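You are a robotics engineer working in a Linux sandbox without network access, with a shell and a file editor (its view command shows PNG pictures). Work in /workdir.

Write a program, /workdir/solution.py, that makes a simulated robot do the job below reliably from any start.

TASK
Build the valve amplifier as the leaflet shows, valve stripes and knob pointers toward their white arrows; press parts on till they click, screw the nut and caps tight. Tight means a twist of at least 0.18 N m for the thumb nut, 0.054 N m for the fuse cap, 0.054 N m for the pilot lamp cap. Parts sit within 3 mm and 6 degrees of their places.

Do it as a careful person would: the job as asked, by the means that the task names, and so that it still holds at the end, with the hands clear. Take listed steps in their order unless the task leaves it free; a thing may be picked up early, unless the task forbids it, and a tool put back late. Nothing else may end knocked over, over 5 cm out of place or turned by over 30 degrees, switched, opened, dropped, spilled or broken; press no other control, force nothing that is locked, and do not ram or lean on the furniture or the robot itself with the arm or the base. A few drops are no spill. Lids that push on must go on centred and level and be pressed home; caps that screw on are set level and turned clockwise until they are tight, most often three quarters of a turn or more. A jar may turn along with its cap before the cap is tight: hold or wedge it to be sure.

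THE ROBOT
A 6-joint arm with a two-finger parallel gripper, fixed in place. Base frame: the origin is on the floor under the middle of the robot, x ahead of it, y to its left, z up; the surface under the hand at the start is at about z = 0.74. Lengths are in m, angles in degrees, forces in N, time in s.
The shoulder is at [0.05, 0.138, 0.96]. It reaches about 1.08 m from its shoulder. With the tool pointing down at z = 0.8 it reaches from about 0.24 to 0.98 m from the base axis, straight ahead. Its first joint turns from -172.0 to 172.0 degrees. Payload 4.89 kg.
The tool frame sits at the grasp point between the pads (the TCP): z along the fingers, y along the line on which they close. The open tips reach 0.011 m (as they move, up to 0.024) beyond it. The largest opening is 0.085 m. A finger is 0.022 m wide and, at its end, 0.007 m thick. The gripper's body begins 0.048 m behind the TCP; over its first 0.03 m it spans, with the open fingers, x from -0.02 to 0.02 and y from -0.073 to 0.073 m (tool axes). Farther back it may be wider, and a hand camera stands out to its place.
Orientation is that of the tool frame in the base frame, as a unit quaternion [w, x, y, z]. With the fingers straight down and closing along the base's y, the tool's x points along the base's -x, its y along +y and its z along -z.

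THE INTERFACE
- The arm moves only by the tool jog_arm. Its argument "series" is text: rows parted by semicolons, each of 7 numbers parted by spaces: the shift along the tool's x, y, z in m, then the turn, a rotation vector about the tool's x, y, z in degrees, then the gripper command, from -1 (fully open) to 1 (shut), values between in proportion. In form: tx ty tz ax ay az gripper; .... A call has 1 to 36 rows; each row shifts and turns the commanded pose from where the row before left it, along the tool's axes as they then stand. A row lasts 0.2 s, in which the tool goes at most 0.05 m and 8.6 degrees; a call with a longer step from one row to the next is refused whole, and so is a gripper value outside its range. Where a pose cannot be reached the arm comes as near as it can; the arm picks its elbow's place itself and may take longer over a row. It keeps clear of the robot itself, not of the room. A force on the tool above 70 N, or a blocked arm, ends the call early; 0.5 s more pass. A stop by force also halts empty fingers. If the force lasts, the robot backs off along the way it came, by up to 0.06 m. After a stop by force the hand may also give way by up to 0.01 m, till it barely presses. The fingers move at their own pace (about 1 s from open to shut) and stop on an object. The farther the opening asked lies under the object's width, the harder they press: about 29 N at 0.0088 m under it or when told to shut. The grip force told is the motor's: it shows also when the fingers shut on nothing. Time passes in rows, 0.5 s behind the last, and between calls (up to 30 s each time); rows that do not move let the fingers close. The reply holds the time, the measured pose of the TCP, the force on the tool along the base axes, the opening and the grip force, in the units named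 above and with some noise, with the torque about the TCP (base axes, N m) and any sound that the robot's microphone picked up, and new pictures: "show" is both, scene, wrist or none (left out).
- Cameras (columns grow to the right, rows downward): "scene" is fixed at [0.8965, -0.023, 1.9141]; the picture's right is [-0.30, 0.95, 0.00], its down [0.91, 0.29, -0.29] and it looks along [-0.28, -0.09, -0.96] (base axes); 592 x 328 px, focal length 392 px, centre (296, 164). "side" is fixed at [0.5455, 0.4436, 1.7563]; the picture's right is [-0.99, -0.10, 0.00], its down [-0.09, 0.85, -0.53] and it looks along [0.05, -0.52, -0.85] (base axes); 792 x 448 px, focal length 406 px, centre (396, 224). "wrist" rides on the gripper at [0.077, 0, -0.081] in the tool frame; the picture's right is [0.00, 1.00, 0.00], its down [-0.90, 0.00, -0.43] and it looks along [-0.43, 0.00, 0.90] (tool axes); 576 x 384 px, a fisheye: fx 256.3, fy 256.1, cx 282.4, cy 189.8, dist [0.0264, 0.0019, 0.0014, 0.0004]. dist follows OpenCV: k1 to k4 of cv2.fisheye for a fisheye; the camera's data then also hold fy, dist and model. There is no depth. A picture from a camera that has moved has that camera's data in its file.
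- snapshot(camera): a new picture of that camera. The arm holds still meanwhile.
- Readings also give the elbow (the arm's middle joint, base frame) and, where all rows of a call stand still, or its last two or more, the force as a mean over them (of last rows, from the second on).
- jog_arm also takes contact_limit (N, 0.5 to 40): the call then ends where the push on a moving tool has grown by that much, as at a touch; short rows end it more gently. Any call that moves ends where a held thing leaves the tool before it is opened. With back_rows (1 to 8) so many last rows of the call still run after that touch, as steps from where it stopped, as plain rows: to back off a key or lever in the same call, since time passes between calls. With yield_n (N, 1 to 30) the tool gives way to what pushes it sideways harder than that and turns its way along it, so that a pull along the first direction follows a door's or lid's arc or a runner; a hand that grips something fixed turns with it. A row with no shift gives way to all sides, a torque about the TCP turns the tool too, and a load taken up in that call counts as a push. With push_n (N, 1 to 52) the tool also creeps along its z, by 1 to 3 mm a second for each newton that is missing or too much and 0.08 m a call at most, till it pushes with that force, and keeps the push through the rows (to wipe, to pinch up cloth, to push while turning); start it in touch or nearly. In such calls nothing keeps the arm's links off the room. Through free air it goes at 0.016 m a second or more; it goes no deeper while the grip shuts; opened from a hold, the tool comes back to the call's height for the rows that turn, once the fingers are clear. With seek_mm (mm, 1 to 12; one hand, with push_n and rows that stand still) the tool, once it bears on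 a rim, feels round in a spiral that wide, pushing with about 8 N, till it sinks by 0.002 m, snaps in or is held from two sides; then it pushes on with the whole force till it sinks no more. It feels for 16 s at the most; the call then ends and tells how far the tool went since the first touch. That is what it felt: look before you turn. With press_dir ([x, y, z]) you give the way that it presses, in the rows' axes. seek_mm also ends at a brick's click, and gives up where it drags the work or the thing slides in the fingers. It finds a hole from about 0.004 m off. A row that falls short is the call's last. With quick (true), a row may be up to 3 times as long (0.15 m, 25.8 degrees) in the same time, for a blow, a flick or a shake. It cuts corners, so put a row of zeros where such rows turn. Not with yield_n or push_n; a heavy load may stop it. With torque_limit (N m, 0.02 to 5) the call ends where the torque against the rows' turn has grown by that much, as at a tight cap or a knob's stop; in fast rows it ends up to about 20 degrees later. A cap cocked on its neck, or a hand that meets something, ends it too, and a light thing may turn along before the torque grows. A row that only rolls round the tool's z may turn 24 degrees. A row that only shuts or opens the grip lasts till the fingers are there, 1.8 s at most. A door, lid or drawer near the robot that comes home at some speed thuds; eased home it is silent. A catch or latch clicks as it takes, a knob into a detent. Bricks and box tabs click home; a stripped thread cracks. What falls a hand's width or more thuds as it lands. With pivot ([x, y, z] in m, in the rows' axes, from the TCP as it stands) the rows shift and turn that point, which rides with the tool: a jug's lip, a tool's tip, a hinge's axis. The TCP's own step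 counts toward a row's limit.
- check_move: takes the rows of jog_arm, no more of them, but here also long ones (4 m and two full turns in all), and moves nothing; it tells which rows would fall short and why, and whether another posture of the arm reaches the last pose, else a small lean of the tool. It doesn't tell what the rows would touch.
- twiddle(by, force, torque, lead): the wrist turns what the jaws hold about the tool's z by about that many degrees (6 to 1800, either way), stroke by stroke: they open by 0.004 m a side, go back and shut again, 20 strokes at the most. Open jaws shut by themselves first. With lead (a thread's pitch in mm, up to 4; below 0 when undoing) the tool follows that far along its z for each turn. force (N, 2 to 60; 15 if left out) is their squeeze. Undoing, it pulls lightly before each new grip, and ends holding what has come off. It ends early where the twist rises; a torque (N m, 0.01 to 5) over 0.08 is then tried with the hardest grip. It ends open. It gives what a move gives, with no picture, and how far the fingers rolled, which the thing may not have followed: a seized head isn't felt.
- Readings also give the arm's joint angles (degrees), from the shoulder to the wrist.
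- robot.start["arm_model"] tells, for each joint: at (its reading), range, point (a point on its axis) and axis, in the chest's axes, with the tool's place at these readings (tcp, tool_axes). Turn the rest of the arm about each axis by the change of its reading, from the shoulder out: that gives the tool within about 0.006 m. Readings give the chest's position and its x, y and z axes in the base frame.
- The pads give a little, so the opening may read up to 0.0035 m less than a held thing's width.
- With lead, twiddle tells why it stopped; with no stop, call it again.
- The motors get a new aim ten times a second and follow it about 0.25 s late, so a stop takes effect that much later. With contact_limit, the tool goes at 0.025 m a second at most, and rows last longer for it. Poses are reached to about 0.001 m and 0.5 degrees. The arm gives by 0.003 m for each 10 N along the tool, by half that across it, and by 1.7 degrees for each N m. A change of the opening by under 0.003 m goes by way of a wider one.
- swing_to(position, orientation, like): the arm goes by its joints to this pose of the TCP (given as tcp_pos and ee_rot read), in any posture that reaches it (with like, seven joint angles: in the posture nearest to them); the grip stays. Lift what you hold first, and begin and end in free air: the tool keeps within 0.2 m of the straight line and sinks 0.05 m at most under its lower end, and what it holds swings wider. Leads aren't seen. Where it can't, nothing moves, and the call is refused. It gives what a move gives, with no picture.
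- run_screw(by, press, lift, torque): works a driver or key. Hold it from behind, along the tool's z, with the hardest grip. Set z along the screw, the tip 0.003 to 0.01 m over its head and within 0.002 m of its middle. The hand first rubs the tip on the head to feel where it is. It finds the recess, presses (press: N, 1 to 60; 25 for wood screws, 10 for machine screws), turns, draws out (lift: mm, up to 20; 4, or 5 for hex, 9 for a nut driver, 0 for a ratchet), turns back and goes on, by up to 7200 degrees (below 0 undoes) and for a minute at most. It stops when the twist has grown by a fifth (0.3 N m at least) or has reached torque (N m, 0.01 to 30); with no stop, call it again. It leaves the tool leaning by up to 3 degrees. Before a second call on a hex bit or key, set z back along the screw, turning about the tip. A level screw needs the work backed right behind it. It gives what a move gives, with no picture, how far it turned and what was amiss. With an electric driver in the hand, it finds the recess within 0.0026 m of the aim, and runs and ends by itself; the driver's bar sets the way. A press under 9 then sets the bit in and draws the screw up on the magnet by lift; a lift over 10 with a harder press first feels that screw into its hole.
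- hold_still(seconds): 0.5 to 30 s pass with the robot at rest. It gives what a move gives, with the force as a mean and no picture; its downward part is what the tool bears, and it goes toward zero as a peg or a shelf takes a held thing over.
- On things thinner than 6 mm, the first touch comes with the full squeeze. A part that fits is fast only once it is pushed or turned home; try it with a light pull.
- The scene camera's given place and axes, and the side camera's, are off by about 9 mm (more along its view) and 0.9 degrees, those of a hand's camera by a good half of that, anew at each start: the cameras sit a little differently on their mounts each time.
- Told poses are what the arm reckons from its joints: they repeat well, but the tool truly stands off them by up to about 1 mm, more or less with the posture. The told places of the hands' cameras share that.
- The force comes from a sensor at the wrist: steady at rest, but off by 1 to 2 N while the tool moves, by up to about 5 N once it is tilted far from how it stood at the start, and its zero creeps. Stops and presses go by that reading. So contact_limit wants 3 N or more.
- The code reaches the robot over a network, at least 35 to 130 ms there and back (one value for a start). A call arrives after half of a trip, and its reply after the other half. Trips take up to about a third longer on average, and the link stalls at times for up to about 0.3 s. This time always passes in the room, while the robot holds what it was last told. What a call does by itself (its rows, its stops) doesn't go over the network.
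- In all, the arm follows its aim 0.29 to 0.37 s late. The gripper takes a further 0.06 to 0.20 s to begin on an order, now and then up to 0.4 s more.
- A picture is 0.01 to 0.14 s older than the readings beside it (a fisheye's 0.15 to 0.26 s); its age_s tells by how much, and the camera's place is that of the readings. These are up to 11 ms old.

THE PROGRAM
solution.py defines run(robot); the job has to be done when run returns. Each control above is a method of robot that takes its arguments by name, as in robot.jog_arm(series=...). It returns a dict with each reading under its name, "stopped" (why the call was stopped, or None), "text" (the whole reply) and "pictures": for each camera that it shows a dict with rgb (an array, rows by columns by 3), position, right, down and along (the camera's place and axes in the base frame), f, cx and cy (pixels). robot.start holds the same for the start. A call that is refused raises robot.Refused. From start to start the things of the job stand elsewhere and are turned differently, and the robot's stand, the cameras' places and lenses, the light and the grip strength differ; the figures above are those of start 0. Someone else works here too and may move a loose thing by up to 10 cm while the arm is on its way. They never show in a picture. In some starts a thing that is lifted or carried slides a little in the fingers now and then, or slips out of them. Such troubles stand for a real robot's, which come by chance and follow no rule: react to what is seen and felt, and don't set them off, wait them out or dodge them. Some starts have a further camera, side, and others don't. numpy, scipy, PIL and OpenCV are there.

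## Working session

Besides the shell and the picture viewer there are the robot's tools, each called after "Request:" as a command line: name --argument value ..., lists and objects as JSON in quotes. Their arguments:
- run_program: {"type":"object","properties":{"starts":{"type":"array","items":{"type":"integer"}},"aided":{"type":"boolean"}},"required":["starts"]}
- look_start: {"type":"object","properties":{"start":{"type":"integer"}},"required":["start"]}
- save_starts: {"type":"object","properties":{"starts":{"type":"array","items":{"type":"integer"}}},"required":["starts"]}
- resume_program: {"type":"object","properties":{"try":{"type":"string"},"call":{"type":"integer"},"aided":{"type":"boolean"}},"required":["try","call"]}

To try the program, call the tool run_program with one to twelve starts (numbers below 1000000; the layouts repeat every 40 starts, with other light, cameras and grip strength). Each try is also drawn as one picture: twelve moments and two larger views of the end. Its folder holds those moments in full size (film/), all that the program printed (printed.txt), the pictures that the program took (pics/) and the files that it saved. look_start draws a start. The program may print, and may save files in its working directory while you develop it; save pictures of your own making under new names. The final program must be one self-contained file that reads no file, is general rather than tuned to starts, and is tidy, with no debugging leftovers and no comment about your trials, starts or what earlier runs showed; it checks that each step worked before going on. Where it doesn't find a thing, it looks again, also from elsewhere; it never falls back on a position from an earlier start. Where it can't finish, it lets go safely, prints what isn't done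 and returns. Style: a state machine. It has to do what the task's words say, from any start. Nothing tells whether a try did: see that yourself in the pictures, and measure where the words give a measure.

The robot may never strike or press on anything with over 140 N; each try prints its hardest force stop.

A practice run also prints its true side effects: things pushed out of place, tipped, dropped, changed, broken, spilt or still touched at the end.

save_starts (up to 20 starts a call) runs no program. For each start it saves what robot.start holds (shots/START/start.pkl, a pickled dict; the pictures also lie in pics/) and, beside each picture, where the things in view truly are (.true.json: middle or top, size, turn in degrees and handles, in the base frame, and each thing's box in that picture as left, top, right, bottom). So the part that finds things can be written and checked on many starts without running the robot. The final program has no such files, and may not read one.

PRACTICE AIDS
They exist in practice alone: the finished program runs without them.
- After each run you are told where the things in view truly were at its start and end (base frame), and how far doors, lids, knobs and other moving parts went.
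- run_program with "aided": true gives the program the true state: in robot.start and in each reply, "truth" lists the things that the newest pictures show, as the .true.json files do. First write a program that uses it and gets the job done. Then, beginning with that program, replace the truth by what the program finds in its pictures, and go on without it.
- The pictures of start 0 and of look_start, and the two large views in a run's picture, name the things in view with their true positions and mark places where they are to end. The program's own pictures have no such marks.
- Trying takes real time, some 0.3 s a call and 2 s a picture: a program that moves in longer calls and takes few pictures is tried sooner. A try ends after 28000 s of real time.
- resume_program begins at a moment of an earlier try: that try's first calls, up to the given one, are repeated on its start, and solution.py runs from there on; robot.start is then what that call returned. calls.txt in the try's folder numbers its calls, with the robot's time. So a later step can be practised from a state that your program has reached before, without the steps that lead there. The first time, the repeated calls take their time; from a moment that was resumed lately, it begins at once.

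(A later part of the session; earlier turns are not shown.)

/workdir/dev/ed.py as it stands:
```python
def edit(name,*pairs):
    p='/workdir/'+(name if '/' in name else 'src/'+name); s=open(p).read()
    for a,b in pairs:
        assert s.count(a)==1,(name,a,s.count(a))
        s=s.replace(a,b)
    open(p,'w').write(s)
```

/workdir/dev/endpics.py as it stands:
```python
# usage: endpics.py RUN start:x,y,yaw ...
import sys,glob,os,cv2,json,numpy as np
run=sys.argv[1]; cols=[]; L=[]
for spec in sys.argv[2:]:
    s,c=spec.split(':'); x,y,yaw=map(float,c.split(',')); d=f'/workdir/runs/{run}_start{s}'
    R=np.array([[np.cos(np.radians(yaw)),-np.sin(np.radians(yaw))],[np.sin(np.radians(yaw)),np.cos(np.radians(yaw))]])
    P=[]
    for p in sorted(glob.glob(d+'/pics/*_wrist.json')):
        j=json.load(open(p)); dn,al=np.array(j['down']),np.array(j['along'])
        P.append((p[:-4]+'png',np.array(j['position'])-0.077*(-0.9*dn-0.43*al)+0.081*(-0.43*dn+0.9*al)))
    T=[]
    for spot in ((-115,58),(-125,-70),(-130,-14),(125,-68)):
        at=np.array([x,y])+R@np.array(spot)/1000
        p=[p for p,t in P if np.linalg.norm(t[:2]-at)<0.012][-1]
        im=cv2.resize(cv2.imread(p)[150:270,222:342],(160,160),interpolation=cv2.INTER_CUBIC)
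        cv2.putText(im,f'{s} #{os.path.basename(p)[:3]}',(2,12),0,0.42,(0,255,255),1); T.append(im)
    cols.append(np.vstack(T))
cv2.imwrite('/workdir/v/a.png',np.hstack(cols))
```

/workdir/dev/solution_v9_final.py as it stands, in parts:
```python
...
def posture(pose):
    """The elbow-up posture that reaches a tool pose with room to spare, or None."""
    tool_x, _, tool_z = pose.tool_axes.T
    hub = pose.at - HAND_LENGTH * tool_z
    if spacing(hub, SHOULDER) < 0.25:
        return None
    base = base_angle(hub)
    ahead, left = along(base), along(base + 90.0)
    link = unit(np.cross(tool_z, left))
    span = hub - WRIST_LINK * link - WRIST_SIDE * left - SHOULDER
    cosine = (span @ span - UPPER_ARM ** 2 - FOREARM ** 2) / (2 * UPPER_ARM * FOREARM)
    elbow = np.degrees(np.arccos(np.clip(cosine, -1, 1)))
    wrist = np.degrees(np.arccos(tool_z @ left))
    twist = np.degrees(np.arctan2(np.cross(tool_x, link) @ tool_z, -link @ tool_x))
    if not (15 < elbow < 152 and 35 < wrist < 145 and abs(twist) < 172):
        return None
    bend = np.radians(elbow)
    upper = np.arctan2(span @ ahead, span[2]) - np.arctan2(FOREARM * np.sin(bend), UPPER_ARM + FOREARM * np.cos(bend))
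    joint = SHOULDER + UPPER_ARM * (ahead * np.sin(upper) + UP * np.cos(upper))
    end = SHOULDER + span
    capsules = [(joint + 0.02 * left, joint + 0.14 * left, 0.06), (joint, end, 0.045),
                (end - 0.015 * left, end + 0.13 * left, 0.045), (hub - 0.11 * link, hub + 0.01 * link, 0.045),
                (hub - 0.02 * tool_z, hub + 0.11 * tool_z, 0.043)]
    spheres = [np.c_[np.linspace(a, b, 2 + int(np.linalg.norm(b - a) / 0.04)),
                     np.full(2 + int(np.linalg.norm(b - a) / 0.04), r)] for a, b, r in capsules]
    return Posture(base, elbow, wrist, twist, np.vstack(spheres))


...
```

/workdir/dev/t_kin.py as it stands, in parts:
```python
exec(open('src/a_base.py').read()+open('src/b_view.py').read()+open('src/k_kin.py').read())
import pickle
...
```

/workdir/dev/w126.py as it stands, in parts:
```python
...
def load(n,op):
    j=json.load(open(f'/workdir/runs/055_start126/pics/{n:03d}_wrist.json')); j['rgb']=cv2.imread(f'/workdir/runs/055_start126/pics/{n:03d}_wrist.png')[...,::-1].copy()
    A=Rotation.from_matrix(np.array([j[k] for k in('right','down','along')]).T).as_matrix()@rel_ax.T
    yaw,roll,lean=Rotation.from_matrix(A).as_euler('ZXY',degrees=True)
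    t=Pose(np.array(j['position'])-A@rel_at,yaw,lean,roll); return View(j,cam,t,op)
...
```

```bash
cd /workdir && python3 - <<'EOF'
exec(open('/workdir/dev/ed.py').read())
edit('k_kin.py',('35 < wrist < 145','33 < wrist < 147'))
EOF
cp -r src dev/src_v10 && ./build.sh final && awk 'length>120' solution.py | wc -l && python3 -c "import solution" && diff dev/solution_v9_final.py solution.py; grep -c "open(\|pickle\|truth" solution.py; cp solution.py dev/solution_v10_final.py
```

```text
0
836c836
<     if not (15 < elbow < 152 and 35 < wrist < 145 and abs(twist) < 172):
---
>     if not (15 < elbow < 152 and 33 < wrist < 147 and abs(twist) < 172):
1428a1429,1435
> def in_range(pose):
>     """The pose itself or, if that lies just outside the arm's range, one close by that is inside."""
>     nudged = (replace(drawn_in(pose, shift * along(heading(pose.at))), lean=share * pose.lean)
>               for share in (1.0, 0.94) for shift in (-0.006, 0.006, -0.012, 0.012))
>     return next(filter(posture, itertools.chain([pose], nudged)), pose)
> 
> 
1430,1432c1437,1438
<     """The pose raised toward a height, as far as the arm reaches; at the edge of its range, drawn in a little."""
<     if posture(pose) is None:
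<         pose = drawn_in(pose, -0.006 * along(heading(pose.at)))
---
>     """The pose raised toward a height, as far as the arm reaches."""
>     pose = in_range(pose)
1504c1510
<         self.failed = []      # the grips that were blocked in this step
---
>         self.failed = []      # the grips that were blocked or did not hold in this step
1868a1875,1880
>     @property
>     def seated(self):
>         """Whether it is down on its seat. The washer stays short of that by as much as the tips stand out under it."""
>         overhang = min((self.held.at[2] + tip_reach(self.width)) / MM + 2, 13) if self.part.kind is WASHER else 0
>         return self.foot_height < self.step.seat + (7 if self.arm.clicked else 2.5) + max(overhang, 0)
> 
1929c1941
<             if self.foot_height < step.seat + (7 if arm.clicked else 2.5) - 1.5 * min(step.kind.tips, 0):
---
>             if self.seated:
2036a2049
>             self.failed.append(self.grasp.pose)
0
```

Request:
run_program --starts '[132,133,134,135,136,137,138,166]'

```text
start 132: the program ran to its end; ended at 1217 s after 400 calls; force stops 0; side effects: none; picture: runs/058_start132/film.png
truly, at the start (base frame, m): amplifier chassis middle [0.568, -0.181, 0.793], turned 158.0 degrees; ring transformer middle [0.916, -0.452, 0.755], turned 151.0 degrees; clamping washer middle [0.673, 0.185, 0.773], turned -118.0 degrees; fuse middle [0.643, 0.129, 0.768], turned -118.0 degrees; rectifier valve middle [0.703, 0.242, 0.802], turned -98.0 degrees; power valve middle [0.733, 0.154, 0.794], turned -133.0 degrees; power valve middle [0.763, 0.21, 0.794], turned -88.0 degrees; small valve middle [0.673, 0.04, 0.783], turned -143.0 degrees; small valve middle [0.613, 0.072, 0.783], turned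 -108.0 degrees; valve shield middle [0.766, -0.525, 0.772], turned -46.0 degrees; valve shield middle [0.705, -0.435, 0.772], turned 93.0 degrees; can capacitor middle [0.553, -0.576, 0.765], turned -156.0 degrees; can capacitor middle [0.588, -0.385, 0.765], turned -50.0 degrees; red knob middle [0.621, -0.623, 0.75], turned 3.0 degrees; cream knob middle [0.629, -0.518, 0.75], turned -110.0 degrees; cream knob middle [0.536, -0.655, 0.75], turned 123.0 degrees
truly, at the end (base frame, m): amplifier chassis middle [0.568, -0.181, 0.793], turned 158.0 degrees; ring transformer middle [0.654, -0.277, 0.812], turned 92.0 degrees; clamping washer middle [0.654, -0.277, 0.828], turned -113.0 degrees; fuse middle [0.694, -0.216, 0.814], turned -133.0 degrees; rectifier valve middle [0.576, -0.255, 0.84], turned 157.0 degrees; power valve middle [0.506, -0.227, 0.832], turned 158.0 degrees; power valve middle [0.436, -0.2, 0.832], turned 158.0 degrees; small valve middle [0.453, -0.133, 0.821], turned 159.0 degrees; small valve middle [0.516, -0.158, 0.821], turned 157.0 degrees; valve shield middle [0.453, -0.133, 0.829], turned -46.0 degrees; valve shield middle [0.516, -0.158, 0.829], turned 123.0 degrees; can capacitor middle [0.576, -0.182, 0.821], turned -156.0 degrees; can capacitor middle [0.632, -0.202, 0.821], turned -51.0 degrees; red knob middle [0.644, -0.138, 0.81], turned 158.0 degrees; cream knob middle [0.588, -0.116, 0.81], turned 159.0 degrees; cream knob middle [0.532, -0.094, 0.81], turned 158.0 degrees

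start 133: the program ran to its end; ended at 1180 s after 444 calls; force stops 0; side effects: none; picture: runs/058_start133/film.png
truly, at the start (base frame, m): amplifier chassis middle [0.808, -0.17, 0.793], turned -90.0 degrees; ring transformer middle [0.894, -0.418, 0.755], turned -86.0 degrees; clamping washer middle [0.656, 0.206, 0.773], turned -95.0 degrees; fuse middle [0.65, 0.142, 0.768], turned -95.0 degrees; rectifier valve middle [0.661, 0.269, 0.802], turned -75.0 degrees; power valve middle [0.723, 0.2, 0.794], turned -110.0 degrees; power valve middle [0.729, 0.264, 0.794], turned -65.0 degrees; small valve middle [0.713, 0.072, 0.783], turned -120.0 degrees; small valve middle [0.645, 0.078, 0.783], turned -85.0 degrees; valve shield middle [0.693, -0.371, 0.772], turned 10.0 degrees; valve shield middle [0.782, -0.379, 0.772], turned -128.0 degrees; can capacitor middle [0.789, -0.624, 0.765], turned 116.0 degrees; can capacitor middle [0.786, -0.459, 0.765], turned -24.0 degrees; red knob middle [0.566, -0.423, 0.75], turned -169.0 degrees; cream knob middle [0.631, -0.154, 0.75], turned 101.0 degrees; cream knob middle [0.646, -0.487, 0.75], turned 120.0 degrees
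truly, at the end (base frame, m): amplifier chassis middle [0.807, -0.17, 0.793], turned -90.0 degrees; ring transformer middle [0.865, -0.054, 0.812], turned -72.0 degrees; clamping washer middle [0.864, -0.054, 0.828], turned 127.0 degrees; rectifier valve middle [0.873, -0.135, 0.84], turned -90.0 degrees; power valve middle [0.873, -0.21, 0.832], turned -90.0 degrees; power valve middle [0.873, -0.285, 0.832], turned -89.0 degrees; small valve middle [0.805, -0.294, 0.821], turned -89.0 degrees; small valve middle [0.805, -0.226, 0.821], turned -90.0 degrees; valve shield middle [0.805, -0.226, 0.829], turned 25.0 degrees; valve shield middle [0.805, -0.294, 0.829], turned -128.0 degrees; can capacitor middle [0.805, -0.162, 0.821], turned 116.0 degrees; can capacitor middle [0.803, -0.102, 0.821], turned -24.0 degrees; red knob middle [0.739, -0.115, 0.81], turned -89.0 degrees; cream knob middle [0.739, -0.175, 0.81], turned -89.0 degrees; cream knob middle [0.739, -0.235, 0.81], turned -90.0 degrees; black knob middle [0.739, -0.295, 0.81], turned -90.0 degrees

start 134: the program ran to its end; ended at 1182 s after 432 calls; force stops 0; side effects: none; picture: runs/058_start134/film.png
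truly, at the start (base frame, m): amplifier chassis middle [0.689, -0.078, 0.793], turned -82.0 degrees; ring transformer middle [0.664, -0.331, 0.755], turned -88.0 degrees; clamping washer middle [0.717, 0.284, 0.773], turned -78.0 degrees; rectifier valve middle [0.704, 0.347, 0.802], turned -58.0 degrees; power valve middle [0.783, 0.298, 0.794], turned -93.0 degrees; power valve middle [0.77, 0.361, 0.794], turned -48.0 degrees; small valve middle [0.809, 0.172, 0.783], turned -103.0 degrees; small valve middle [0.742, 0.159, 0.783], turned -68.0 degrees; valve shield middle [0.59, -0.526, 0.772], turned 82.0 degrees; valve shield middle [0.522, -0.263, 0.772], turned -101.0 degrees; can capacitor middle [0.837, -0.482, 0.765], turned 110.0 degrees; can capacitor middle [0.607, -0.401, 0.765], turned -11.0 degrees; red knob middle [0.716, -0.585, 0.75], turned -94.0 degrees; cream knob middle [0.736, -0.301, 0.75], turned 174.0 degrees; cream knob middle [0.735, -0.42, 0.75], turned -91.0 degrees; black knob middle [0.888, -0.378, 0.75], turned 119.0 degrees
truly, at the end (base frame, m): amplifier chassis middle [0.687, -0.078, 0.793], turned -82.0 degrees; ring transformer middle [0.729, 0.044, 0.812], turned -178.0 degrees; clamping washer middle [0.728, 0.043, 0.828], turned -136.0 degrees; rectifier valve middle [0.747, -0.034, 0.84], turned -81.0 degrees; power valve middle [0.758, -0.108, 0.832], turned -81.0 degrees; power valve middle [0.769, -0.183, 0.832], turned -82.0 degrees; small valve middle [0.703, -0.201, 0.821], turned -80.0 degrees; small valve middle [0.693, -0.134, 0.821], turned -82.0 degrees; valve shield middle [0.703, -0.201, 0.829], turned 83.0 degrees; valve shield middle [0.693, -0.134, 0.829], turned -72.0 degrees; can capacitor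 middle [0.684, -0.071, 0.821], turned 110.0 degrees; can capacitor middle [0.673, -0.012, 0.821], turned 109.0 degrees; red knob middle [0.612, -0.034, 0.81], turned -81.0 degrees; cream knob middle [0.621, -0.093, 0.81], turned -81.0 degrees; cream knob middle [0.629, -0.153, 0.81], turned -82.0 degrees; black knob middle [0.638, -0.212, 0.81], turned -80.0 degrees

start 135: the program ran to its end; ended at 1243 s after 440 calls; force stops 0; side effects: none; picture: runs/058_start135/film.png
truly, at the start (base frame, m): amplifier chassis middle [0.626, -0.155, 0.793], turned 10.0 degrees; ring transformer middle [0.767, -0.381, 0.755], turned -35.0 degrees; clamping washer middle [0.6, 0.166, 0.773], turned -58.0 degrees; rectifier valve middle [0.567, 0.221, 0.802], turned -38.0 degrees; power valve middle [0.658, 0.202, 0.794], turned -73.0 degrees; power valve middle [0.624, 0.256, 0.794], turned -28.0 degrees; small valve middle [0.726, 0.093, 0.783], turned -83.0 degrees; small valve middle [0.668, 0.057, 0.783], turned -48.0 degrees; valve shield middle [0.782, -0.53, 0.772], turned 86.0 degrees; valve shield middle [0.636, -0.631, 0.772], turned -95.0 degrees; can capacitor middle [0.626, -0.476, 0.765], turned 33.0 degrees; can capacitor middle [0.446, -0.386, 0.765], turned -105.0 degrees; red knob middle [0.609, -0.389, 0.75], turned -104.0 degrees; cream knob middle [0.684, -0.461, 0.75], turned -73.0 degrees; cream knob middle [0.451, -0.458, 0.75], turned 83.0 degrees; black knob middle [0.702, -0.653, 0.75], turned 39.0 degrees
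truly, at the end (base frame, m): amplifier chassis middle [0.625, -0.154, 0.793], turned 10.0 degrees; ring transformer middle [0.502, -0.116, 0.812], turned -50.0 degrees; clamping washer middle [0.503, -0.116, 0.828], turned -57.0 degrees; rectifier valve middle [0.58, -0.095, 0.84], turned 10.0 degrees; power valve middle [0.728, -0.07, 0.832], turned 10.0 degrees; power valve middle [0.654, -0.082, 0.832], turned 11.0 degrees; small valve middle [0.748, -0.135, 0.821], turned 10.0 degrees; small valve middle [0.681, -0.147, 0.821], turned 10.0 degrees; valve shield middle [0.748, -0.135, 0.829], turned 85.0 degrees; valve shield middle [0.681, -0.147, 0.829], turned -80.0 degrees; can capacitor middle [0.618, -0.157, 0.821], turned 33.0 degrees; can capacitor middle [0.559, -0.17, 0.821], turned -105.0 degrees; red knob middle [0.583, -0.231, 0.81], turned 9.0 degrees; cream knob middle [0.701, -0.21, 0.81], turned 9.0 degrees; cream knob middle [0.642, -0.22, 0.81], turned 10.0 degrees; black knob middle [0.76, -0.2, 0.81], turned 9.0 degrees
pick: the fingers did not close on the fuse cap

start 136: the program ran to its end; ended at 1188 s after 423 calls; force stops 0; side effects: none; picture: runs/058_start136/film.png
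truly, at the start (base frame, m): amplifier chassis middle [0.681, -0.115, 0.793], turned -91.0 degrees; ring transformer middle [0.464, -0.173, 0.755], turned -153.0 degrees; clamping washer middle [0.611, 0.249, 0.773], turned -81.0 degrees; fuse middle [0.621, 0.186, 0.768], turned -81.0 degrees; rectifier valve middle [0.601, 0.312, 0.802], turned -61.0 degrees; power valve middle [0.679, 0.259, 0.794], turned -96.0 degrees; power valve middle [0.669, 0.323, 0.794], turned -51.0 degrees; small valve middle [0.699, 0.133, 0.783], turned -106.0 degrees; small valve middle [0.631, 0.122, 0.783], turned -71.0 degrees; valve shield middle [0.664, -0.624, 0.772], turned -91.0 degrees; valve shield middle [0.629, -0.334, 0.772], turned 107.0 degrees; can capacitor middle [0.62, -0.566, 0.765], turned -3.0 degrees; can capacitor middle [0.697, -0.423, 0.765], turned 14.0 degrees; red knob middle [0.557, -0.56, 0.75], turned 16.0 degrees; cream knob middle [0.729, -0.325, 0.75], turned 47.0 degrees; cream knob middle [0.562, -0.488, 0.75], turned 141.0 degrees
truly, at the end (base frame, m): amplifier chassis middle [0.68, -0.115, 0.793], turned -91.0 degrees; ring transformer middle [0.741, -0.001, 0.812], turned 101.0 degrees; clamping washer middle [0.741, -0.001, 0.828], turned -141.0 degrees; fuse middle [0.669, 0.016, 0.814], turned -96.0 degrees; rectifier valve middle [0.747, -0.081, 0.84], turned -93.0 degrees; power valve middle [0.745, -0.156, 0.832], turned -91.0 degrees; power valve middle [0.744, -0.231, 0.832], turned -91.0 degrees; small valve middle [0.676, -0.239, 0.821], turned -90.0 degrees; small valve middle [0.677, -0.171, 0.821], turned -91.0 degrees; valve shield middle [0.676, -0.239, 0.829], turned -82.0 degrees; valve shield middle [0.677, -0.171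, 0.829], turned 122.0 degrees; can capacitor middle [0.679, -0.107, 0.821], turned -3.0 degrees; can capacitor middle [0.678, -0.047, 0.821], turned 14.0 degrees; red knob middle [0.614, -0.058, 0.81], turned -91.0 degrees; cream knob middle [0.611, -0.178, 0.81], turned -92.0 degrees; cream knob middle [0.612, -0.118, 0.81], turned -91.0 degrees
pick: the fingers did not close on the lamp cap

start 137: the program ran to its end; ended at 1155 s after 399 calls; force stops 0; side effects: none; picture: runs/058_start137/film.png
truly, at the start (base frame, m): amplifier chassis middle [0.509, -0.117, 0.793], turned 0.0 degrees; ring transformer middle [0.568, -0.571, 0.755], turned 125.0 degrees; clamping washer middle [0.463, 0.191, 0.773], turned -98.0 degrees; fuse middle [0.454, 0.128, 0.768], turned -98.0 degrees; rectifier valve middle [0.472, 0.255, 0.802], turned -78.0 degrees; power valve middle [0.53, 0.182, 0.794], turned -113.0 degrees; power valve middle [0.539, 0.245, 0.794], turned -68.0 degrees; small valve middle [0.512, 0.055, 0.783], turned -123.0 degrees; small valve middle [0.445, 0.064, 0.783], turned -88.0 degrees; valve shield middle [0.486, -0.306, 0.772], turned -159.0 degrees; valve shield middle [0.723, -0.405, 0.772], turned -79.0 degrees; can capacitor middle [0.687, -0.689, 0.765], turned -112.0 degrees; can capacitor middle [0.656, -0.269, 0.765], turned 80.0 degrees; red knob middle [0.517, -0.372, 0.75], turned -34.0 degrees; cream knob middle [0.577, -0.315, 0.75], turned 51.0 degrees; cream knob middle [0.789, -0.48, 0.75], turned -13.0 degrees
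truly, at the end (base frame, m): amplifier chassis middle [0.509, -0.117, 0.793], turned 0.0 degrees; ring transformer middle [0.394, -0.059, 0.812], turned 125.0 degrees; clamping washer middle [0.394, -0.059, 0.828], turned -145.0 degrees; rectifier valve middle [0.474, -0.051, 0.84], turned -1.0 degrees; power valve middle [0.549, -0.051, 0.832], turned 1.0 degrees; power valve middle [0.624, -0.051, 0.832], turned 0.0 degrees; small valve middle [0.633, -0.119, 0.821], turned 0.0 degrees; small valve middle [0.565, -0.119, 0.821], turned 0.0 degrees; valve shield middle [0.565, -0.119, 0.829], turned 171.0 degrees; valve shield middle [0.633, -0.119, 0.829], turned -79.0 degrees; can capacitor middle [0.501, -0.119, 0.821], turned -143.0 degrees; can capacitor middle [0.441, -0.12, 0.821], turned 95.0 degrees; red knob middle [0.453, -0.185, 0.81], turned 1.0 degrees; cream knob middle [0.513, -0.185, 0.81], turned 0.0 degrees; cream knob middle [0.573, -0.185, 0.81], turned 1.0 degrees; black knob middle [0.633, -0.185, 0.81], turned 0.0 degrees
pick: the fingers did not close on the black knob

start 138: the program ran to its end; ended at 1167 s after 413 calls; force stops 0; side effects: none; picture: runs/058_start138/film.png
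truly, at the start (base frame, m): amplifier chassis middle [0.557, -0.129, 0.793], turned 164.0 degrees; ring transformer middle [0.869, -0.465, 0.755], turned 43.0 degrees; clamping washer middle [0.684, 0.206, 0.773], turned -90.0 degrees; fuse middle [0.684, 0.142, 0.768], turned -90.0 degrees; rectifier valve middle [0.684, 0.27, 0.802], turned -70.0 degrees; power valve middle [0.752, 0.206, 0.794], turned -105.0 degrees; power valve middle [0.752, 0.27, 0.794], turned -60.0 degrees; small valve middle [0.752, 0.078, 0.783], turned -115.0 degrees; small valve middle [0.684, 0.078, 0.783], turned -80.0 degrees; valve shield middle [0.78, -0.545, 0.772], turned -14.0 degrees; valve shield middle [0.564, -0.459, 0.772], turned -178.0 degrees; can capacitor middle [0.52, -0.546, 0.765], turned 144.0 degrees; can capacitor middle [0.726, -0.474, 0.765], turned 130.0 degrees; red knob middle [0.634, -0.302, 0.75], turned 118.0 degrees; cream knob middle [0.653, -0.418, 0.75], turned -81.0 degrees; cream knob middle [0.78, -0.25, 0.75], turned -104.0 degrees
truly, at the end (base frame, m): amplifier chassis middle [0.556, -0.128, 0.793], turned 164.0 degrees; ring transformer middle [0.651, -0.216, 0.812], turned -16.0 degrees; clamping washer middle [0.651, -0.216, 0.828], turned 161.0 degrees; fuse middle [0.685, -0.151, 0.814], turned -90.0 degrees; rectifier valve middle [0.572, -0.202, 0.84], turned 165.0 degrees; power valve middle [0.5, -0.181, 0.832], turned 164.0 degrees; power valve middle [0.428, -0.16, 0.832], turned 165.0 degrees; small valve middle [0.438, -0.092, 0.821], turned 166.0 degrees; small valve middle [0.503, -0.111, 0.821], turned 164.0 degrees; valve shield middle [0.438, -0.092, 0.829], turned -15.0 degrees; valve shield middle [0.503, -0.111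, 0.829], turned -147.0 degrees; can capacitor middle [0.623, -0.143, 0.821], turned 144.0 degrees; can capacitor middle [0.565, -0.129, 0.821], turned 130.0 degrees; red knob middle [0.628, -0.078, 0.81], turned 164.0 degrees; cream knob middle [0.57, -0.062, 0.81], turned 165.0 degrees; cream knob middle [0.513, -0.045, 0.81], turned 165.0 degrees

start 166: the program ran to its end; ended at 1170 s after 407 calls; force stops 0; side effects: none; picture: runs/058_start166/film.png
truly, at the start (base frame, m): amplifier chassis middle [0.569, -0.153, 0.793], turned 15.0 degrees; ring transformer middle [0.894, -0.498, 0.755], turned -15.0 degrees; clamping washer middle [0.49, 0.17, 0.773], turned -68.0 degrees; fuse middle [0.514, 0.111, 0.768], turned -68.0 degrees; rectifier valve middle [0.466, 0.23, 0.802], turned -48.0 degrees; power valve middle [0.553, 0.195, 0.794], turned -83.0 degrees; power valve middle [0.529, 0.255, 0.794], turned -38.0 degrees; small valve middle [0.6, 0.077, 0.783], turned -93.0 degrees; small valve middle [0.537, 0.051, 0.783], turned -58.0 degrees; valve shield middle [0.685, -0.535, 0.772], turned -2.0 degrees; valve shield middle [0.729, -0.365, 0.772], turned -148.0 degrees; can capacitor middle [0.453, -0.546, 0.765], turned -167.0 degrees; can capacitor middle [0.648, -0.451, 0.765], turned 69.0 degrees; red knob middle [0.793, -0.516, 0.75], turned 78.0 degrees; cream knob middle [0.653, -0.637, 0.75], turned -8.0 degrees; cream knob middle [0.429, -0.381, 0.75], turned 86.0 degrees
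truly, at the end (base frame, m): amplifier chassis middle [0.568, -0.152, 0.793], turned 15.0 degrees; ring transformer middle [0.443, -0.126, 0.812], turned -135.0 degrees; clamping washer middle [0.442, -0.127, 0.828], turned -78.0 degrees; fuse middle [0.447, -0.2, 0.814], turned -83.0 degrees; rectifier valve middle [0.517, -0.098, 0.84], turned 13.0 degrees; power valve middle [0.59, -0.078, 0.832], turned 15.0 degrees; power valve middle [0.662, -0.058, 0.832], turned 14.0 degrees; small valve middle [0.688, -0.122, 0.821], turned 15.0 degrees; small valve middle [0.623, -0.139, 0.821], turned 15.0 degrees; valve shield middle [0.688, -0.122, 0.829], turned -16.0 degrees; valve shield middle [0.623, -0.139, 0.829], turned -162.0 degrees; can capacitor middle [0.504, -0.174, 0.821], turned -167.0 degrees; can capacitor middle [0.561, -0.156, 0.821], turned 39.0 degrees; red knob middle [0.533, -0.232, 0.81], turned 15.0 degrees; cream knob middle [0.649, -0.201, 0.81], turned 15.0 degrees; cream knob middle [0.591, -0.216, 0.81], turned 14.0 degrees
```

```bash
cd /workdir && cmp solution.py dev/solution_v10_final.py && python3 dev/endpics.py 058 132:0.568,-0.181,158 133:0.807,-0.17,-90 134:0.687,-0.078,-82 135:0.625,-0.154,10 136:0.68,-0.115,-91 137:0.509,-0.117,0 138:0.556,-0.128,164 166:0.568,-0.152,15; for d in runs/058_start*; do echo $d $(grep twiddle $d/calls.txt | awk '{print $1}' | tr '\n' ' ') "|" $(grep -c "not done" $d/printed.txt); done
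```

```text
runs/058_start132 86 87 88 131 161 | 0
runs/058_start133 93 94 95 163 192 | 0
runs/058_start134 87 88 89 132 146 | 0
runs/058_start135 74 75 76 164 190 | 0
runs/058_start136 70 71 72 138 154 | 0
runs/058_start137 71 72 73 124 138 | 0
runs/058_start138 84 85 86 133 160 | 0
runs/058_start166 97 98 99 147 163 | 0
```

View /workdir/v/a.png

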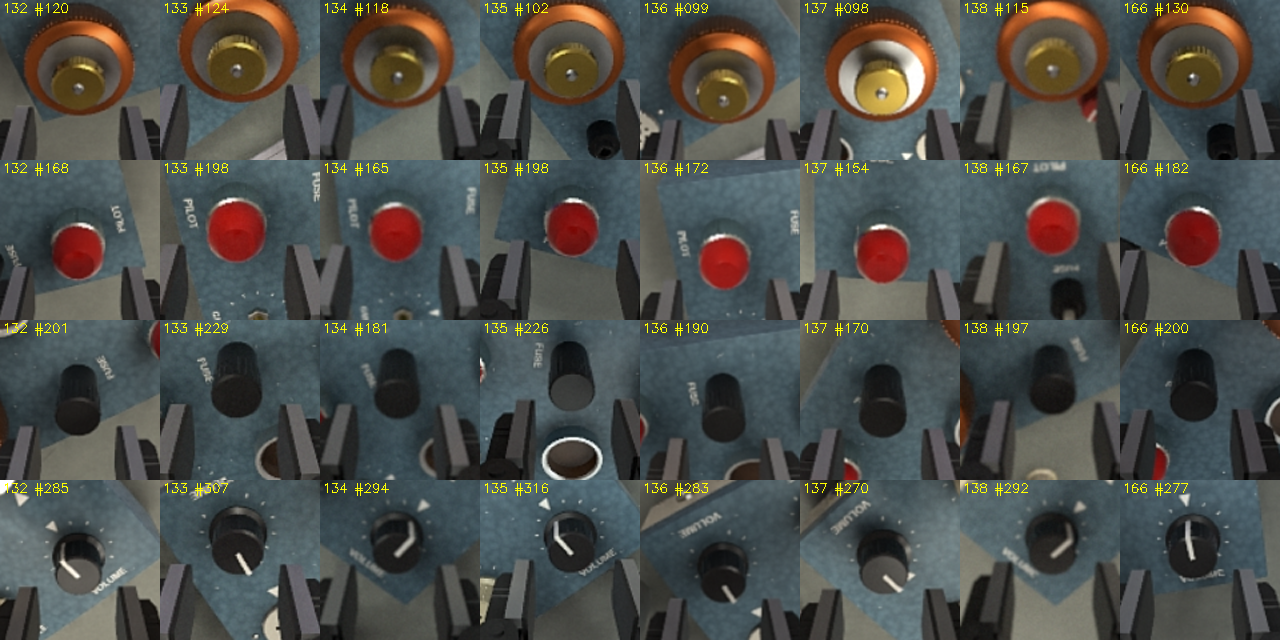

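Request:
run_program --starts '[139,140,141,142,143,144,145,146]'

```text
start 139: the program ran to its end; ended at 1140 s after 372 calls; force stops 0; side effects: none; picture: runs/059_start139/film.png
truly, at the start (base frame, m): amplifier chassis middle [0.533, -0.057, 0.793], turned 29.0 degrees; ring transformer middle [0.662, -0.279, 0.755], turned -80.0 degrees; clamping washer middle [0.581, 0.279, 0.773], turned -88.0 degrees; fuse middle [0.583, 0.216, 0.768], turned -88.0 degrees; rectifier valve middle [0.579, 0.343, 0.802], turned -68.0 degrees; power valve middle [0.649, 0.282, 0.794], turned -103.0 degrees; power valve middle [0.647, 0.346, 0.794], turned -58.0 degrees; small valve middle [0.653, 0.154, 0.783], turned -113.0 degrees; small valve middle [0.585, 0.152, 0.783], turned -78.0 degrees; valve shield middle [0.669, -0.415, 0.772], turned 2.0 degrees; valve shield middle [0.512, -0.479, 0.772], turned -126.0 degrees; can capacitor middle [0.595, -0.345, 0.765], turned 177.0 degrees; can capacitor middle [0.559, -0.56, 0.765], turned 174.0 degrees; red knob middle [0.823, -0.333, 0.75], turned -100.0 degrees; cream knob middle [0.769, -0.195, 0.75], turned -24.0 degrees; cream knob middle [0.532, -0.252, 0.75], turned 84.0 degrees
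truly, at the end (base frame, m): amplifier chassis middle [0.533, -0.057, 0.793], turned 28.0 degrees; ring transformer middle [0.403, -0.061, 0.812], turned -80.0 degrees; clamping washer middle [0.404, -0.06, 0.828], turned -122.0 degrees; fuse middle [0.425, -0.131, 0.814], turned -118.0 degrees; rectifier valve middle [0.47, -0.015, 0.84], turned 28.0 degrees; power valve middle [0.536, 0.02, 0.832], turned 28.0 degrees; power valve middle [0.602, 0.056, 0.832], turned 28.0 degrees; small valve middle [0.643, 0.001, 0.821], turned 28.0 degrees; small valve middle [0.583, -0.032, 0.821], turned 28.0 degrees; valve shield middle [0.643, 0.001, 0.829], turned 3.0 degrees; valve shield middle [0.583, -0.032, 0.829], turned -126.0 degrees; can capacitor middle [0.475, -0.093, 0.821], turned 177.0 degrees; can capacitor middle [0.527, -0.062, 0.821], turned 174.0 degrees; red knob middle [0.517, -0.143, 0.81], turned 27.0 degrees; cream knob middle [0.622, -0.085, 0.81], turned 30.0 degrees; cream knob middle [0.57, -0.114, 0.81], turned 29.0 degrees

start 140: the program ran to its end; ended at 1245 s after 431 calls; force stops 0; side effects: none; picture: runs/059_start140/film.png
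truly, at the start (base frame, m): amplifier chassis middle [0.725, -0.009, 0.793], turned -178.0 degrees; ring transformer middle [0.635, -0.174, 0.755], turned -179.0 degrees; clamping washer middle [0.703, 0.292, 0.773], turned -89.0 degrees; rectifier valve middle [0.702, 0.356, 0.802], turned -69.0 degrees; power valve middle [0.771, 0.294, 0.794], turned -104.0 degrees; power valve middle [0.77, 0.358, 0.794], turned -59.0 degrees; small valve middle [0.775, 0.166, 0.783], turned -114.0 degrees; small valve middle [0.707, 0.164, 0.783], turned -79.0 degrees; valve shield middle [0.472, -0.37, 0.772], turned -36.0 degrees; valve shield middle [0.67, -0.264, 0.772], turned -78.0 degrees; can capacitor middle [0.828, -0.382, 0.765], turned 157.0 degrees; can capacitor middle [0.74, -0.57, 0.765], turned -140.0 degrees; red knob middle [0.761, -0.295, 0.75], turned 169.0 degrees; cream knob middle [0.635, -0.355, 0.75], turned -36.0 degrees; cream knob middle [0.868, -0.522, 0.75], turned -91.0 degrees; black knob middle [0.888, -0.41, 0.75], turned 83.0 degrees
truly, at the end (base frame, m): amplifier chassis middle [0.725, -0.009, 0.793], turned -178.0 degrees; ring transformer middle [0.843, -0.062, 0.812], turned 121.0 degrees; clamping washer middle [0.842, -0.062, 0.828], turned -87.0 degrees; rectifier valve middle [0.763, -0.073, 0.84], turned -178.0 degrees; power valve middle [0.688, -0.076, 0.832], turned -178.0 degrees; power valve middle [0.613, -0.079, 0.832], turned -178.0 degrees; small valve middle [0.601, -0.012, 0.821], turned -177.0 degrees; small valve middle [0.669, -0.009, 0.821], turned -178.0 degrees; valve shield middle [0.669, -0.009, 0.829], turned -21.0 degrees; valve shield middle [0.601, -0.012, 0.829], turned -62.0 degrees; can capacitor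 middle [0.793, -0.002, 0.821], turned 157.0 degrees; can capacitor middle [0.733, -0.006, 0.821], turned -126.0 degrees; red knob middle [0.777, 0.061, 0.81], turned -179.0 degrees; cream knob middle [0.718, 0.059, 0.81], turned -177.0 degrees; cream knob middle [0.658, 0.057, 0.81], turned -178.0 degrees; black knob middle [0.598, 0.054, 0.81], turned -177.0 degrees
pick: the fingers did not close on the red knob

start 141: the program ran to its end; ended at 1172 s after 388 calls; force stops 0; side effects: none; picture: runs/059_start141/film.png
truly, at the start (base frame, m): amplifier chassis middle [0.631, -0.122, 0.793], turned -92.0 degrees; ring transformer middle [0.602, -0.459, 0.755], turned -102.0 degrees; clamping washer middle [0.629, 0.247, 0.773], turned -92.0 degrees; fuse middle [0.626, 0.183, 0.768], turned -92.0 degrees; rectifier valve middle [0.631, 0.311, 0.802], turned -72.0 degrees; power valve middle [0.697, 0.245, 0.794], turned -107.0 degrees; power valve middle [0.699, 0.309, 0.794], turned -62.0 degrees; small valve middle [0.692, 0.117, 0.783], turned -117.0 degrees; small valve middle [0.624, 0.119, 0.783], turned -82.0 degrees; valve shield middle [0.687, -0.38, 0.772], turned -89.0 degrees; valve shield middle [0.592, -0.563, 0.772], turned 159.0 degrees; can capacitor middle [0.466, -0.301, 0.765], turned 40.0 degrees; can capacitor middle [0.683, -0.584, 0.765], turned 44.0 degrees; red knob middle [0.808, -0.527, 0.75], turned -20.0 degrees; cream knob middle [0.527, -0.356, 0.75], turned -62.0 degrees; cream knob middle [0.377, -0.593, 0.75], turned -39.0 degrees
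truly, at the end (base frame, m): amplifier chassis middle [0.63, -0.122, 0.793], turned -92.0 degrees; ring transformer middle [0.691, -0.009, 0.812], turned 165.0 degrees; clamping washer middle [0.691, -0.009, 0.828], turned -65.0 degrees; fuse middle [0.619, 0.009, 0.814], turned -92.0 degrees; rectifier valve middle [0.697, -0.089, 0.84], turned -92.0 degrees; power valve middle [0.695, -0.164, 0.832], turned -90.0 degrees; power valve middle [0.693, -0.239, 0.832], turned -91.0 degrees; small valve middle [0.624, -0.246, 0.821], turned -91.0 degrees; small valve middle [0.626, -0.178, 0.821], turned -91.0 degrees; valve shield middle [0.626, -0.178, 0.829], turned -90.0 degrees; valve shield middle [0.624, -0.246, 0.829], turned -171.0 degrees; can capacitor middle [0.628, -0.054, 0.821], turned 175.0 degrees; can capacitor middle [0.628, -0.114, 0.821], turned 29.0 degrees; red knob middle [0.563, -0.065, 0.81], turned -92.0 degrees; cream knob middle [0.562, -0.125, 0.81], turned -91.0 degrees; cream knob middle [0.56, -0.185, 0.81], turned -91.0 degrees

start 142: the program ran to its end; ended at 1224 s after 423 calls; force stops 0; side effects: none; picture: runs/059_start142/film.png
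truly, at the start (base frame, m): amplifier chassis middle [0.532, -0.101, 0.793], turned -13.0 degrees; ring transformer middle [0.545, -0.46, 0.755], turned 158.0 degrees; clamping washer middle [0.459, 0.237, 0.773], turned -77.0 degrees; fuse middle [0.474, 0.175, 0.768], turned -77.0 degrees; rectifier valve middle [0.445, 0.3, 0.802], turned -57.0 degrees; power valve middle [0.525, 0.253, 0.794], turned -92.0 degrees; power valve middle [0.511, 0.315, 0.794], turned -47.0 degrees; small valve middle [0.554, 0.128, 0.783], turned -102.0 degrees; small valve middle [0.488, 0.113, 0.783], turned -67.0 degrees; valve shield middle [0.627, -0.617, 0.772], turned -82.0 degrees; valve shield middle [0.775, -0.528, 0.772], turned 18.0 degrees; can capacitor middle [0.525, -0.619, 0.765], turned 163.0 degrees; can capacitor middle [0.323, -0.374, 0.765], turned -113.0 degrees; red knob middle [0.658, -0.518, 0.75], turned 68.0 degrees; cream knob middle [0.464, -0.567, 0.75], turned 75.0 degrees; cream knob middle [0.548, -0.299, 0.75], turned -158.0 degrees
truly, at the end (base frame, m): amplifier chassis middle [0.532, -0.101, 0.793], turned -13.0 degrees; ring transformer middle [0.432, -0.019, 0.812], turned 156.0 degrees; clamping washer middle [0.433, -0.018, 0.828], turned -73.0 degrees; rectifier valve middle [0.513, -0.029, 0.84], turned -14.0 degrees; power valve middle [0.586, -0.046, 0.832], turned -12.0 degrees; power valve middle [0.659, -0.062, 0.832], turned -13.0 degrees; small valve middle [0.653, -0.13, 0.821], turned -13.0 degrees; small valve middle [0.586, -0.115, 0.821], turned -13.0 degrees; valve shield middle [0.653, -0.13, 0.829], turned -82.0 degrees; valve shield middle [0.586, -0.115, 0.829], turned 17.0 degrees; can capacitor middle [0.524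, -0.101, 0.821], turned 148.0 degrees; can capacitor middle [0.465, -0.09, 0.821], turned -113.0 degrees; red knob middle [0.463, -0.155, 0.81], turned -13.0 degrees; cream knob middle [0.58, -0.182, 0.81], turned -13.0 degrees; cream knob middle [0.522, -0.168, 0.81], turned -12.0 degrees; black knob middle [0.639, -0.195, 0.81], turned -13.0 degrees
pick: the fingers did not close on the transformer

start 143: the program ran to its end; ended at 1167 s after 410 calls; force stops 0; side effects: none; picture: runs/059_start143/film.png
truly, at the start (base frame, m): amplifier chassis middle [0.641, -0.067, 0.793], turned 4.0 degrees; ring transformer middle [0.465, -0.361, 0.755], turned 128.0 degrees; clamping washer middle [0.507, 0.277, 0.773], turned -98.0 degrees; fuse middle [0.498, 0.213, 0.768], turned -98.0 degrees; rectifier valve middle [0.516, 0.34, 0.802], turned -78.0 degrees; power valve middle [0.574, 0.267, 0.794], turned -113.0 degrees; power valve middle [0.583, 0.331, 0.794], turned -68.0 degrees; small valve middle [0.557, 0.141, 0.783], turned -123.0 degrees; small valve middle [0.489, 0.15, 0.783], turned -88.0 degrees; valve shield middle [0.724, -0.39, 0.772], turned 99.0 degrees; valve shield middle [0.896, -0.517, 0.772], turned 14.0 degrees; can capacitor middle [0.5, -0.52, 0.765], turned -18.0 degrees; can capacitor middle [0.576, -0.483, 0.765], turned 109.0 degrees; red knob middle [0.639, -0.286, 0.75], turned -74.0 degrees; cream knob middle [0.649, -0.414, 0.75], turned 59.0 degrees; cream knob middle [0.852, -0.344, 0.75], turned 6.0 degrees
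truly, at the end (base frame, m): amplifier chassis middle [0.641, -0.067, 0.793], turned 4.0 degrees; ring transformer middle [0.523, -0.017, 0.812], turned 128.0 degrees; clamping washer middle [0.523, -0.017, 0.828], turned -63.0 degrees; fuse middle [0.512, -0.09, 0.814], turned -98.0 degrees; rectifier valve middle [0.602, -0.004, 0.84], turned 2.0 degrees; power valve middle [0.677, 0.001, 0.832], turned 4.0 degrees; power valve middle [0.751, 0.006, 0.832], turned 3.0 degrees; small valve middle [0.765, -0.061, 0.821], turned 4.0 degrees; small valve middle [0.697, -0.065, 0.821], turned 4.0 degrees; valve shield middle [0.697, -0.065, 0.829], turned 99.0 degrees; valve shield middle [0.765, -0.061, 0.829], turned -16.0 degrees; can capacitor middle [0.573, -0.076, 0.821], turned -17.0 degrees; can capacitor middle [0.633, -0.07, 0.821], turned 109.0 degrees; red knob middle [0.59, -0.139, 0.81], turned 3.0 degrees; cream knob middle [0.65, -0.135, 0.81], turned 4.0 degrees; cream knob middle [0.71, -0.131, 0.81], turned 4.0 degrees

start 144: the program ran to its end; ended at 1937 s after 693 calls; force stops 0; side effects: none; picture: runs/059_start144/film.png
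truly, at the start (base frame, m): amplifier chassis middle [0.589, -0.2, 0.793], turned -9.0 degrees; ring transformer middle [0.779, -0.382, 0.755], turned 55.0 degrees; clamping washer middle [0.593, 0.109, 0.773], turned -94.0 degrees; fuse middle [0.588, 0.045, 0.768], turned -94.0 degrees; rectifier valve middle [0.598, 0.173, 0.802], turned -74.0 degrees; power valve middle [0.661, 0.104, 0.794], turned -109.0 degrees; power valve middle [0.666, 0.167, 0.794], turned -64.0 degrees; small valve middle [0.651, -0.024, 0.783], turned -119.0 degrees; small valve middle [0.583, -0.019, 0.783], turned -84.0 degrees; valve shield middle [0.909, -0.529, 0.772], turned 47.0 degrees; valve shield middle [0.785, -0.592, 0.772], turned 148.0 degrees; can capacitor middle [0.717, -0.574, 0.765], turned -14.0 degrees; can capacitor middle [0.575, -0.392, 0.765], turned 37.0 degrees; red knob middle [0.572, -0.514, 0.75], turned 39.0 degrees; cream knob middle [0.695, -0.69, 0.75], turned 77.0 degrees; cream knob middle [0.778, -0.506, 0.75], turned -59.0 degrees
truly, at the end (base frame, m): amplifier chassis middle [0.588, -0.2, 0.793], turned -9.0 degrees; ring transformer middle [0.484, -0.125, 0.812], turned 100.0 degrees; clamping washer middle [0.603, -0.079, 0.741], turned -168.0 degrees; fuse middle [0.458, -0.194, 0.814], turned -125.0 degrees; rectifier valve middle [0.564, -0.129, 0.84], turned -9.0 degrees; power valve middle [0.638, -0.141, 0.832], turned -9.0 degrees; power valve middle [0.712, -0.153, 0.832], turned -8.0 degrees; small valve middle [0.711, -0.222, 0.821], turned -10.0 degrees; small valve middle [0.643, -0.211, 0.821], turned -9.0 degrees; valve shield middle [0.643, -0.211, 0.829], turned 117.0 degrees; valve shield middle [0.711, -0.222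, 0.829], turned 89.0 degrees; can capacitor middle [0.58, -0.201, 0.821], turned -14.0 degrees; can capacitor middle [0.521, -0.193, 0.821], turned 37.0 degrees; red knob middle [0.523, -0.259, 0.81], turned -8.0 degrees; cream knob middle [0.642, -0.277, 0.81], turned -9.0 degrees; cream knob middle [0.583, -0.268, 0.81], turned -9.0 degrees
aim: the part has slipped out of the fingers
aim: the part has slipped out of the fingers
pick: the fingers did not close on the washer
pick: the fingers did not close on the washer
pick: the fingers did not close on the washer
pick: the fingers did not close on the washer
pick: the fingers did not close on the washer
pick: the fingers did not close on the washer
pick: the fingers met something on the way down
set_down: the part has slipped out of the fingers
set_down: the part has slipped out of the fingers

start 145: the program ran to its end; ended at 1212 s after 418 calls; force stops 0; side effects: none; picture: runs/059_start145/film.png
truly, at the start (base frame, m): amplifier chassis middle [0.665, -0.087, 0.793], turned -91.0 degrees; ring transformer middle [0.626, -0.469, 0.755], turned -56.0 degrees; clamping washer middle [0.7, 0.265, 0.773], turned -89.0 degrees; fuse middle [0.701, 0.201, 0.768], turned -89.0 degrees; rectifier valve middle [0.699, 0.329, 0.802], turned -69.0 degrees; power valve middle [0.768, 0.267, 0.794], turned -104.0 degrees; power valve middle [0.767, 0.331, 0.794], turned -59.0 degrees; small valve middle [0.771, 0.139, 0.783], turned -114.0 degrees; small valve middle [0.703, 0.137, 0.783], turned -79.0 degrees; valve shield middle [0.823, -0.444, 0.772], turned 135.0 degrees; valve shield middle [0.837, -0.558, 0.772], turned -157.0 degrees; can capacitor middle [0.743, -0.313,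 0.765], turned 118.0 degrees; can capacitor middle [0.661, -0.571, 0.765], turned -41.0 degrees; red knob middle [0.349, -0.257, 0.75], turned 106.0 degrees; cream knob middle [0.595, -0.369, 0.75], turned -94.0 degrees; cream knob middle [0.589, -0.567, 0.75], turned 159.0 degrees
truly, at the end (base frame, m): amplifier chassis middle [0.664, -0.087, 0.793], turned -91.0 degrees; ring transformer middle [0.725, 0.026, 0.812], turned -26.0 degrees; clamping washer middle [0.725, 0.026, 0.828], turned -144.0 degrees; fuse middle [0.653, 0.043, 0.814], turned -89.0 degrees; rectifier valve middle [0.731, -0.054, 0.84], turned -91.0 degrees; power valve middle [0.729, -0.129, 0.832], turned -91.0 degrees; power valve middle [0.727, -0.204, 0.832], turned -90.0 degrees; small valve middle [0.659, -0.211, 0.821], turned -90.0 degrees; small valve middle [0.661, -0.143, 0.821], turned -90.0 degrees; valve shield middle [0.661, -0.143, 0.829], turned 165.0 degrees; valve shield middle [0.659, -0.211, 0.829], turned -141.0 degrees; can capacitor middle [0.662, -0.019, 0.821], turned 118.0 degrees; can capacitor middle [0.662, -0.079, 0.821], turned -26.0 degrees; red knob middle [0.597, -0.03, 0.81], turned -91.0 degrees; cream knob middle [0.596, -0.09, 0.81], turned -91.0 degrees; cream knob middle [0.594, -0.15, 0.81], turned -92.0 degrees

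start 146: the program ran to its end; ended at 1139 s after 397 calls; force stops 0; side effects: none; picture: runs/059_start146/film.png
truly, at the start (base frame, m): amplifier chassis middle [0.732, -0.055, 0.793], turned -90.0 degrees; ring transformer middle [0.642, -0.464, 0.755], turned 157.0 degrees; clamping washer middle [0.598, 0.312, 0.773], turned -112.0 degrees; fuse middle [0.574, 0.252, 0.768], turned -112.0 degrees; rectifier valve middle [0.622, 0.371, 0.802], turned -92.0 degrees; power valve middle [0.661, 0.286, 0.794], turned -127.0 degrees; power valve middle [0.685, 0.345, 0.794], turned -82.0 degrees; small valve middle [0.612, 0.167, 0.783], turned -137.0 degrees; small valve middle [0.55, 0.193, 0.783], turned -102.0 degrees; valve shield middle [0.66, -0.377, 0.772], turned 150.0 degrees; valve shield middle [0.725, -0.485, 0.772], turned 117.0 degrees; can capacitor middle [0.566, -0.113, 0.765], turned -149.0 degrees; can capacitor middle [0.809, -0.544, 0.765], turned 166.0 degrees; red knob middle [0.667, -0.293, 0.75], turned 5.0 degrees; cream knob middle [0.487, -0.478, 0.75], turned -85.0 degrees; cream knob middle [0.77, -0.297, 0.75], turned 147.0 degrees
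truly, at the end (base frame, m): amplifier chassis middle [0.731, -0.055, 0.793], turned -90.0 degrees; ring transformer middle [0.791, 0.06, 0.812], turned 128.0 degrees; clamping washer middle [0.791, 0.06, 0.828], turned -140.0 degrees; fuse middle [0.719, 0.076, 0.814], turned -127.0 degrees; rectifier valve middle [0.797, -0.02, 0.84], turned -92.0 degrees; power valve middle [0.797, -0.095, 0.832], turned -90.0 degrees; power valve middle [0.796, -0.17, 0.832], turned -90.0 degrees; small valve middle [0.728, -0.179, 0.821], turned -89.0 degrees; small valve middle [0.729, -0.111, 0.821], turned -91.0 degrees; valve shield middle [0.729, -0.111, 0.829], turned 165.0 degrees; valve shield middle [0.728, -0.179, 0.829], turned 132.0 degrees; can capacitor middle [0.728, 0.013, 0.821], turned -29.0 degrees; can capacitor middle [0.729, -0.047, 0.821], turned 151.0 degrees; red knob middle [0.664, 0.001, 0.81], turned -91.0 degrees; cream knob middle [0.663, -0.059, 0.81], turned -90.0 degrees; cream knob middle [0.663, -0.119, 0.81], turned -89.0 degrees
```

```bash
cd /workdir && python3 - <<'EOF'
import glob,json,numpy as np,cv2,os
T=[]
for p in sorted(glob.glob('/workdir/runs/059_start144/pics/*_wrist.json')):
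    j=json.load(open(p)); dn,al=np.array(j['down']),np.array(j['along']); n=int(os.path.basename(p)[:3])
    x=-0.9*dn-0.43*al; z=-0.43*dn+0.9*al; t=np.array(j['position'])-0.077*x+0.081*z
    if 45<n<345:
        im=cv2.resize(cv2.imread(p[:-4]+'png')[90:330,162:402],(160,160),interpolation=cv2.INTER_AREA)
        cv2.putText(im,f'{n} l{np.degrees(np.arccos(min(1,-z[2]))):.0f}',(2,12),0,.4,(0,255,255),1); cv2.putText(im,f'{t[0]:.3f} {t[1]:.3f} {t[2]:.3f}',(2,155),0,.36,(0,255,255),1); T.append(im)
T=T[:56]
while len(T)%8: T.append(T[0]*0)
cv2.imwrite('v/a.png',np.vstack([np.hstack(T[i:i+8]) for i in range(0,len(T),8)]))
EOF
grep twiddle runs/059_start144/calls.txt
```

```text
226 624.6 s twiddle
227 689.0 s twiddle
228 752.9 s twiddle
229 778.1 s twiddle
287 965.9 s twiddle
303 1059.0 s twiddle
```

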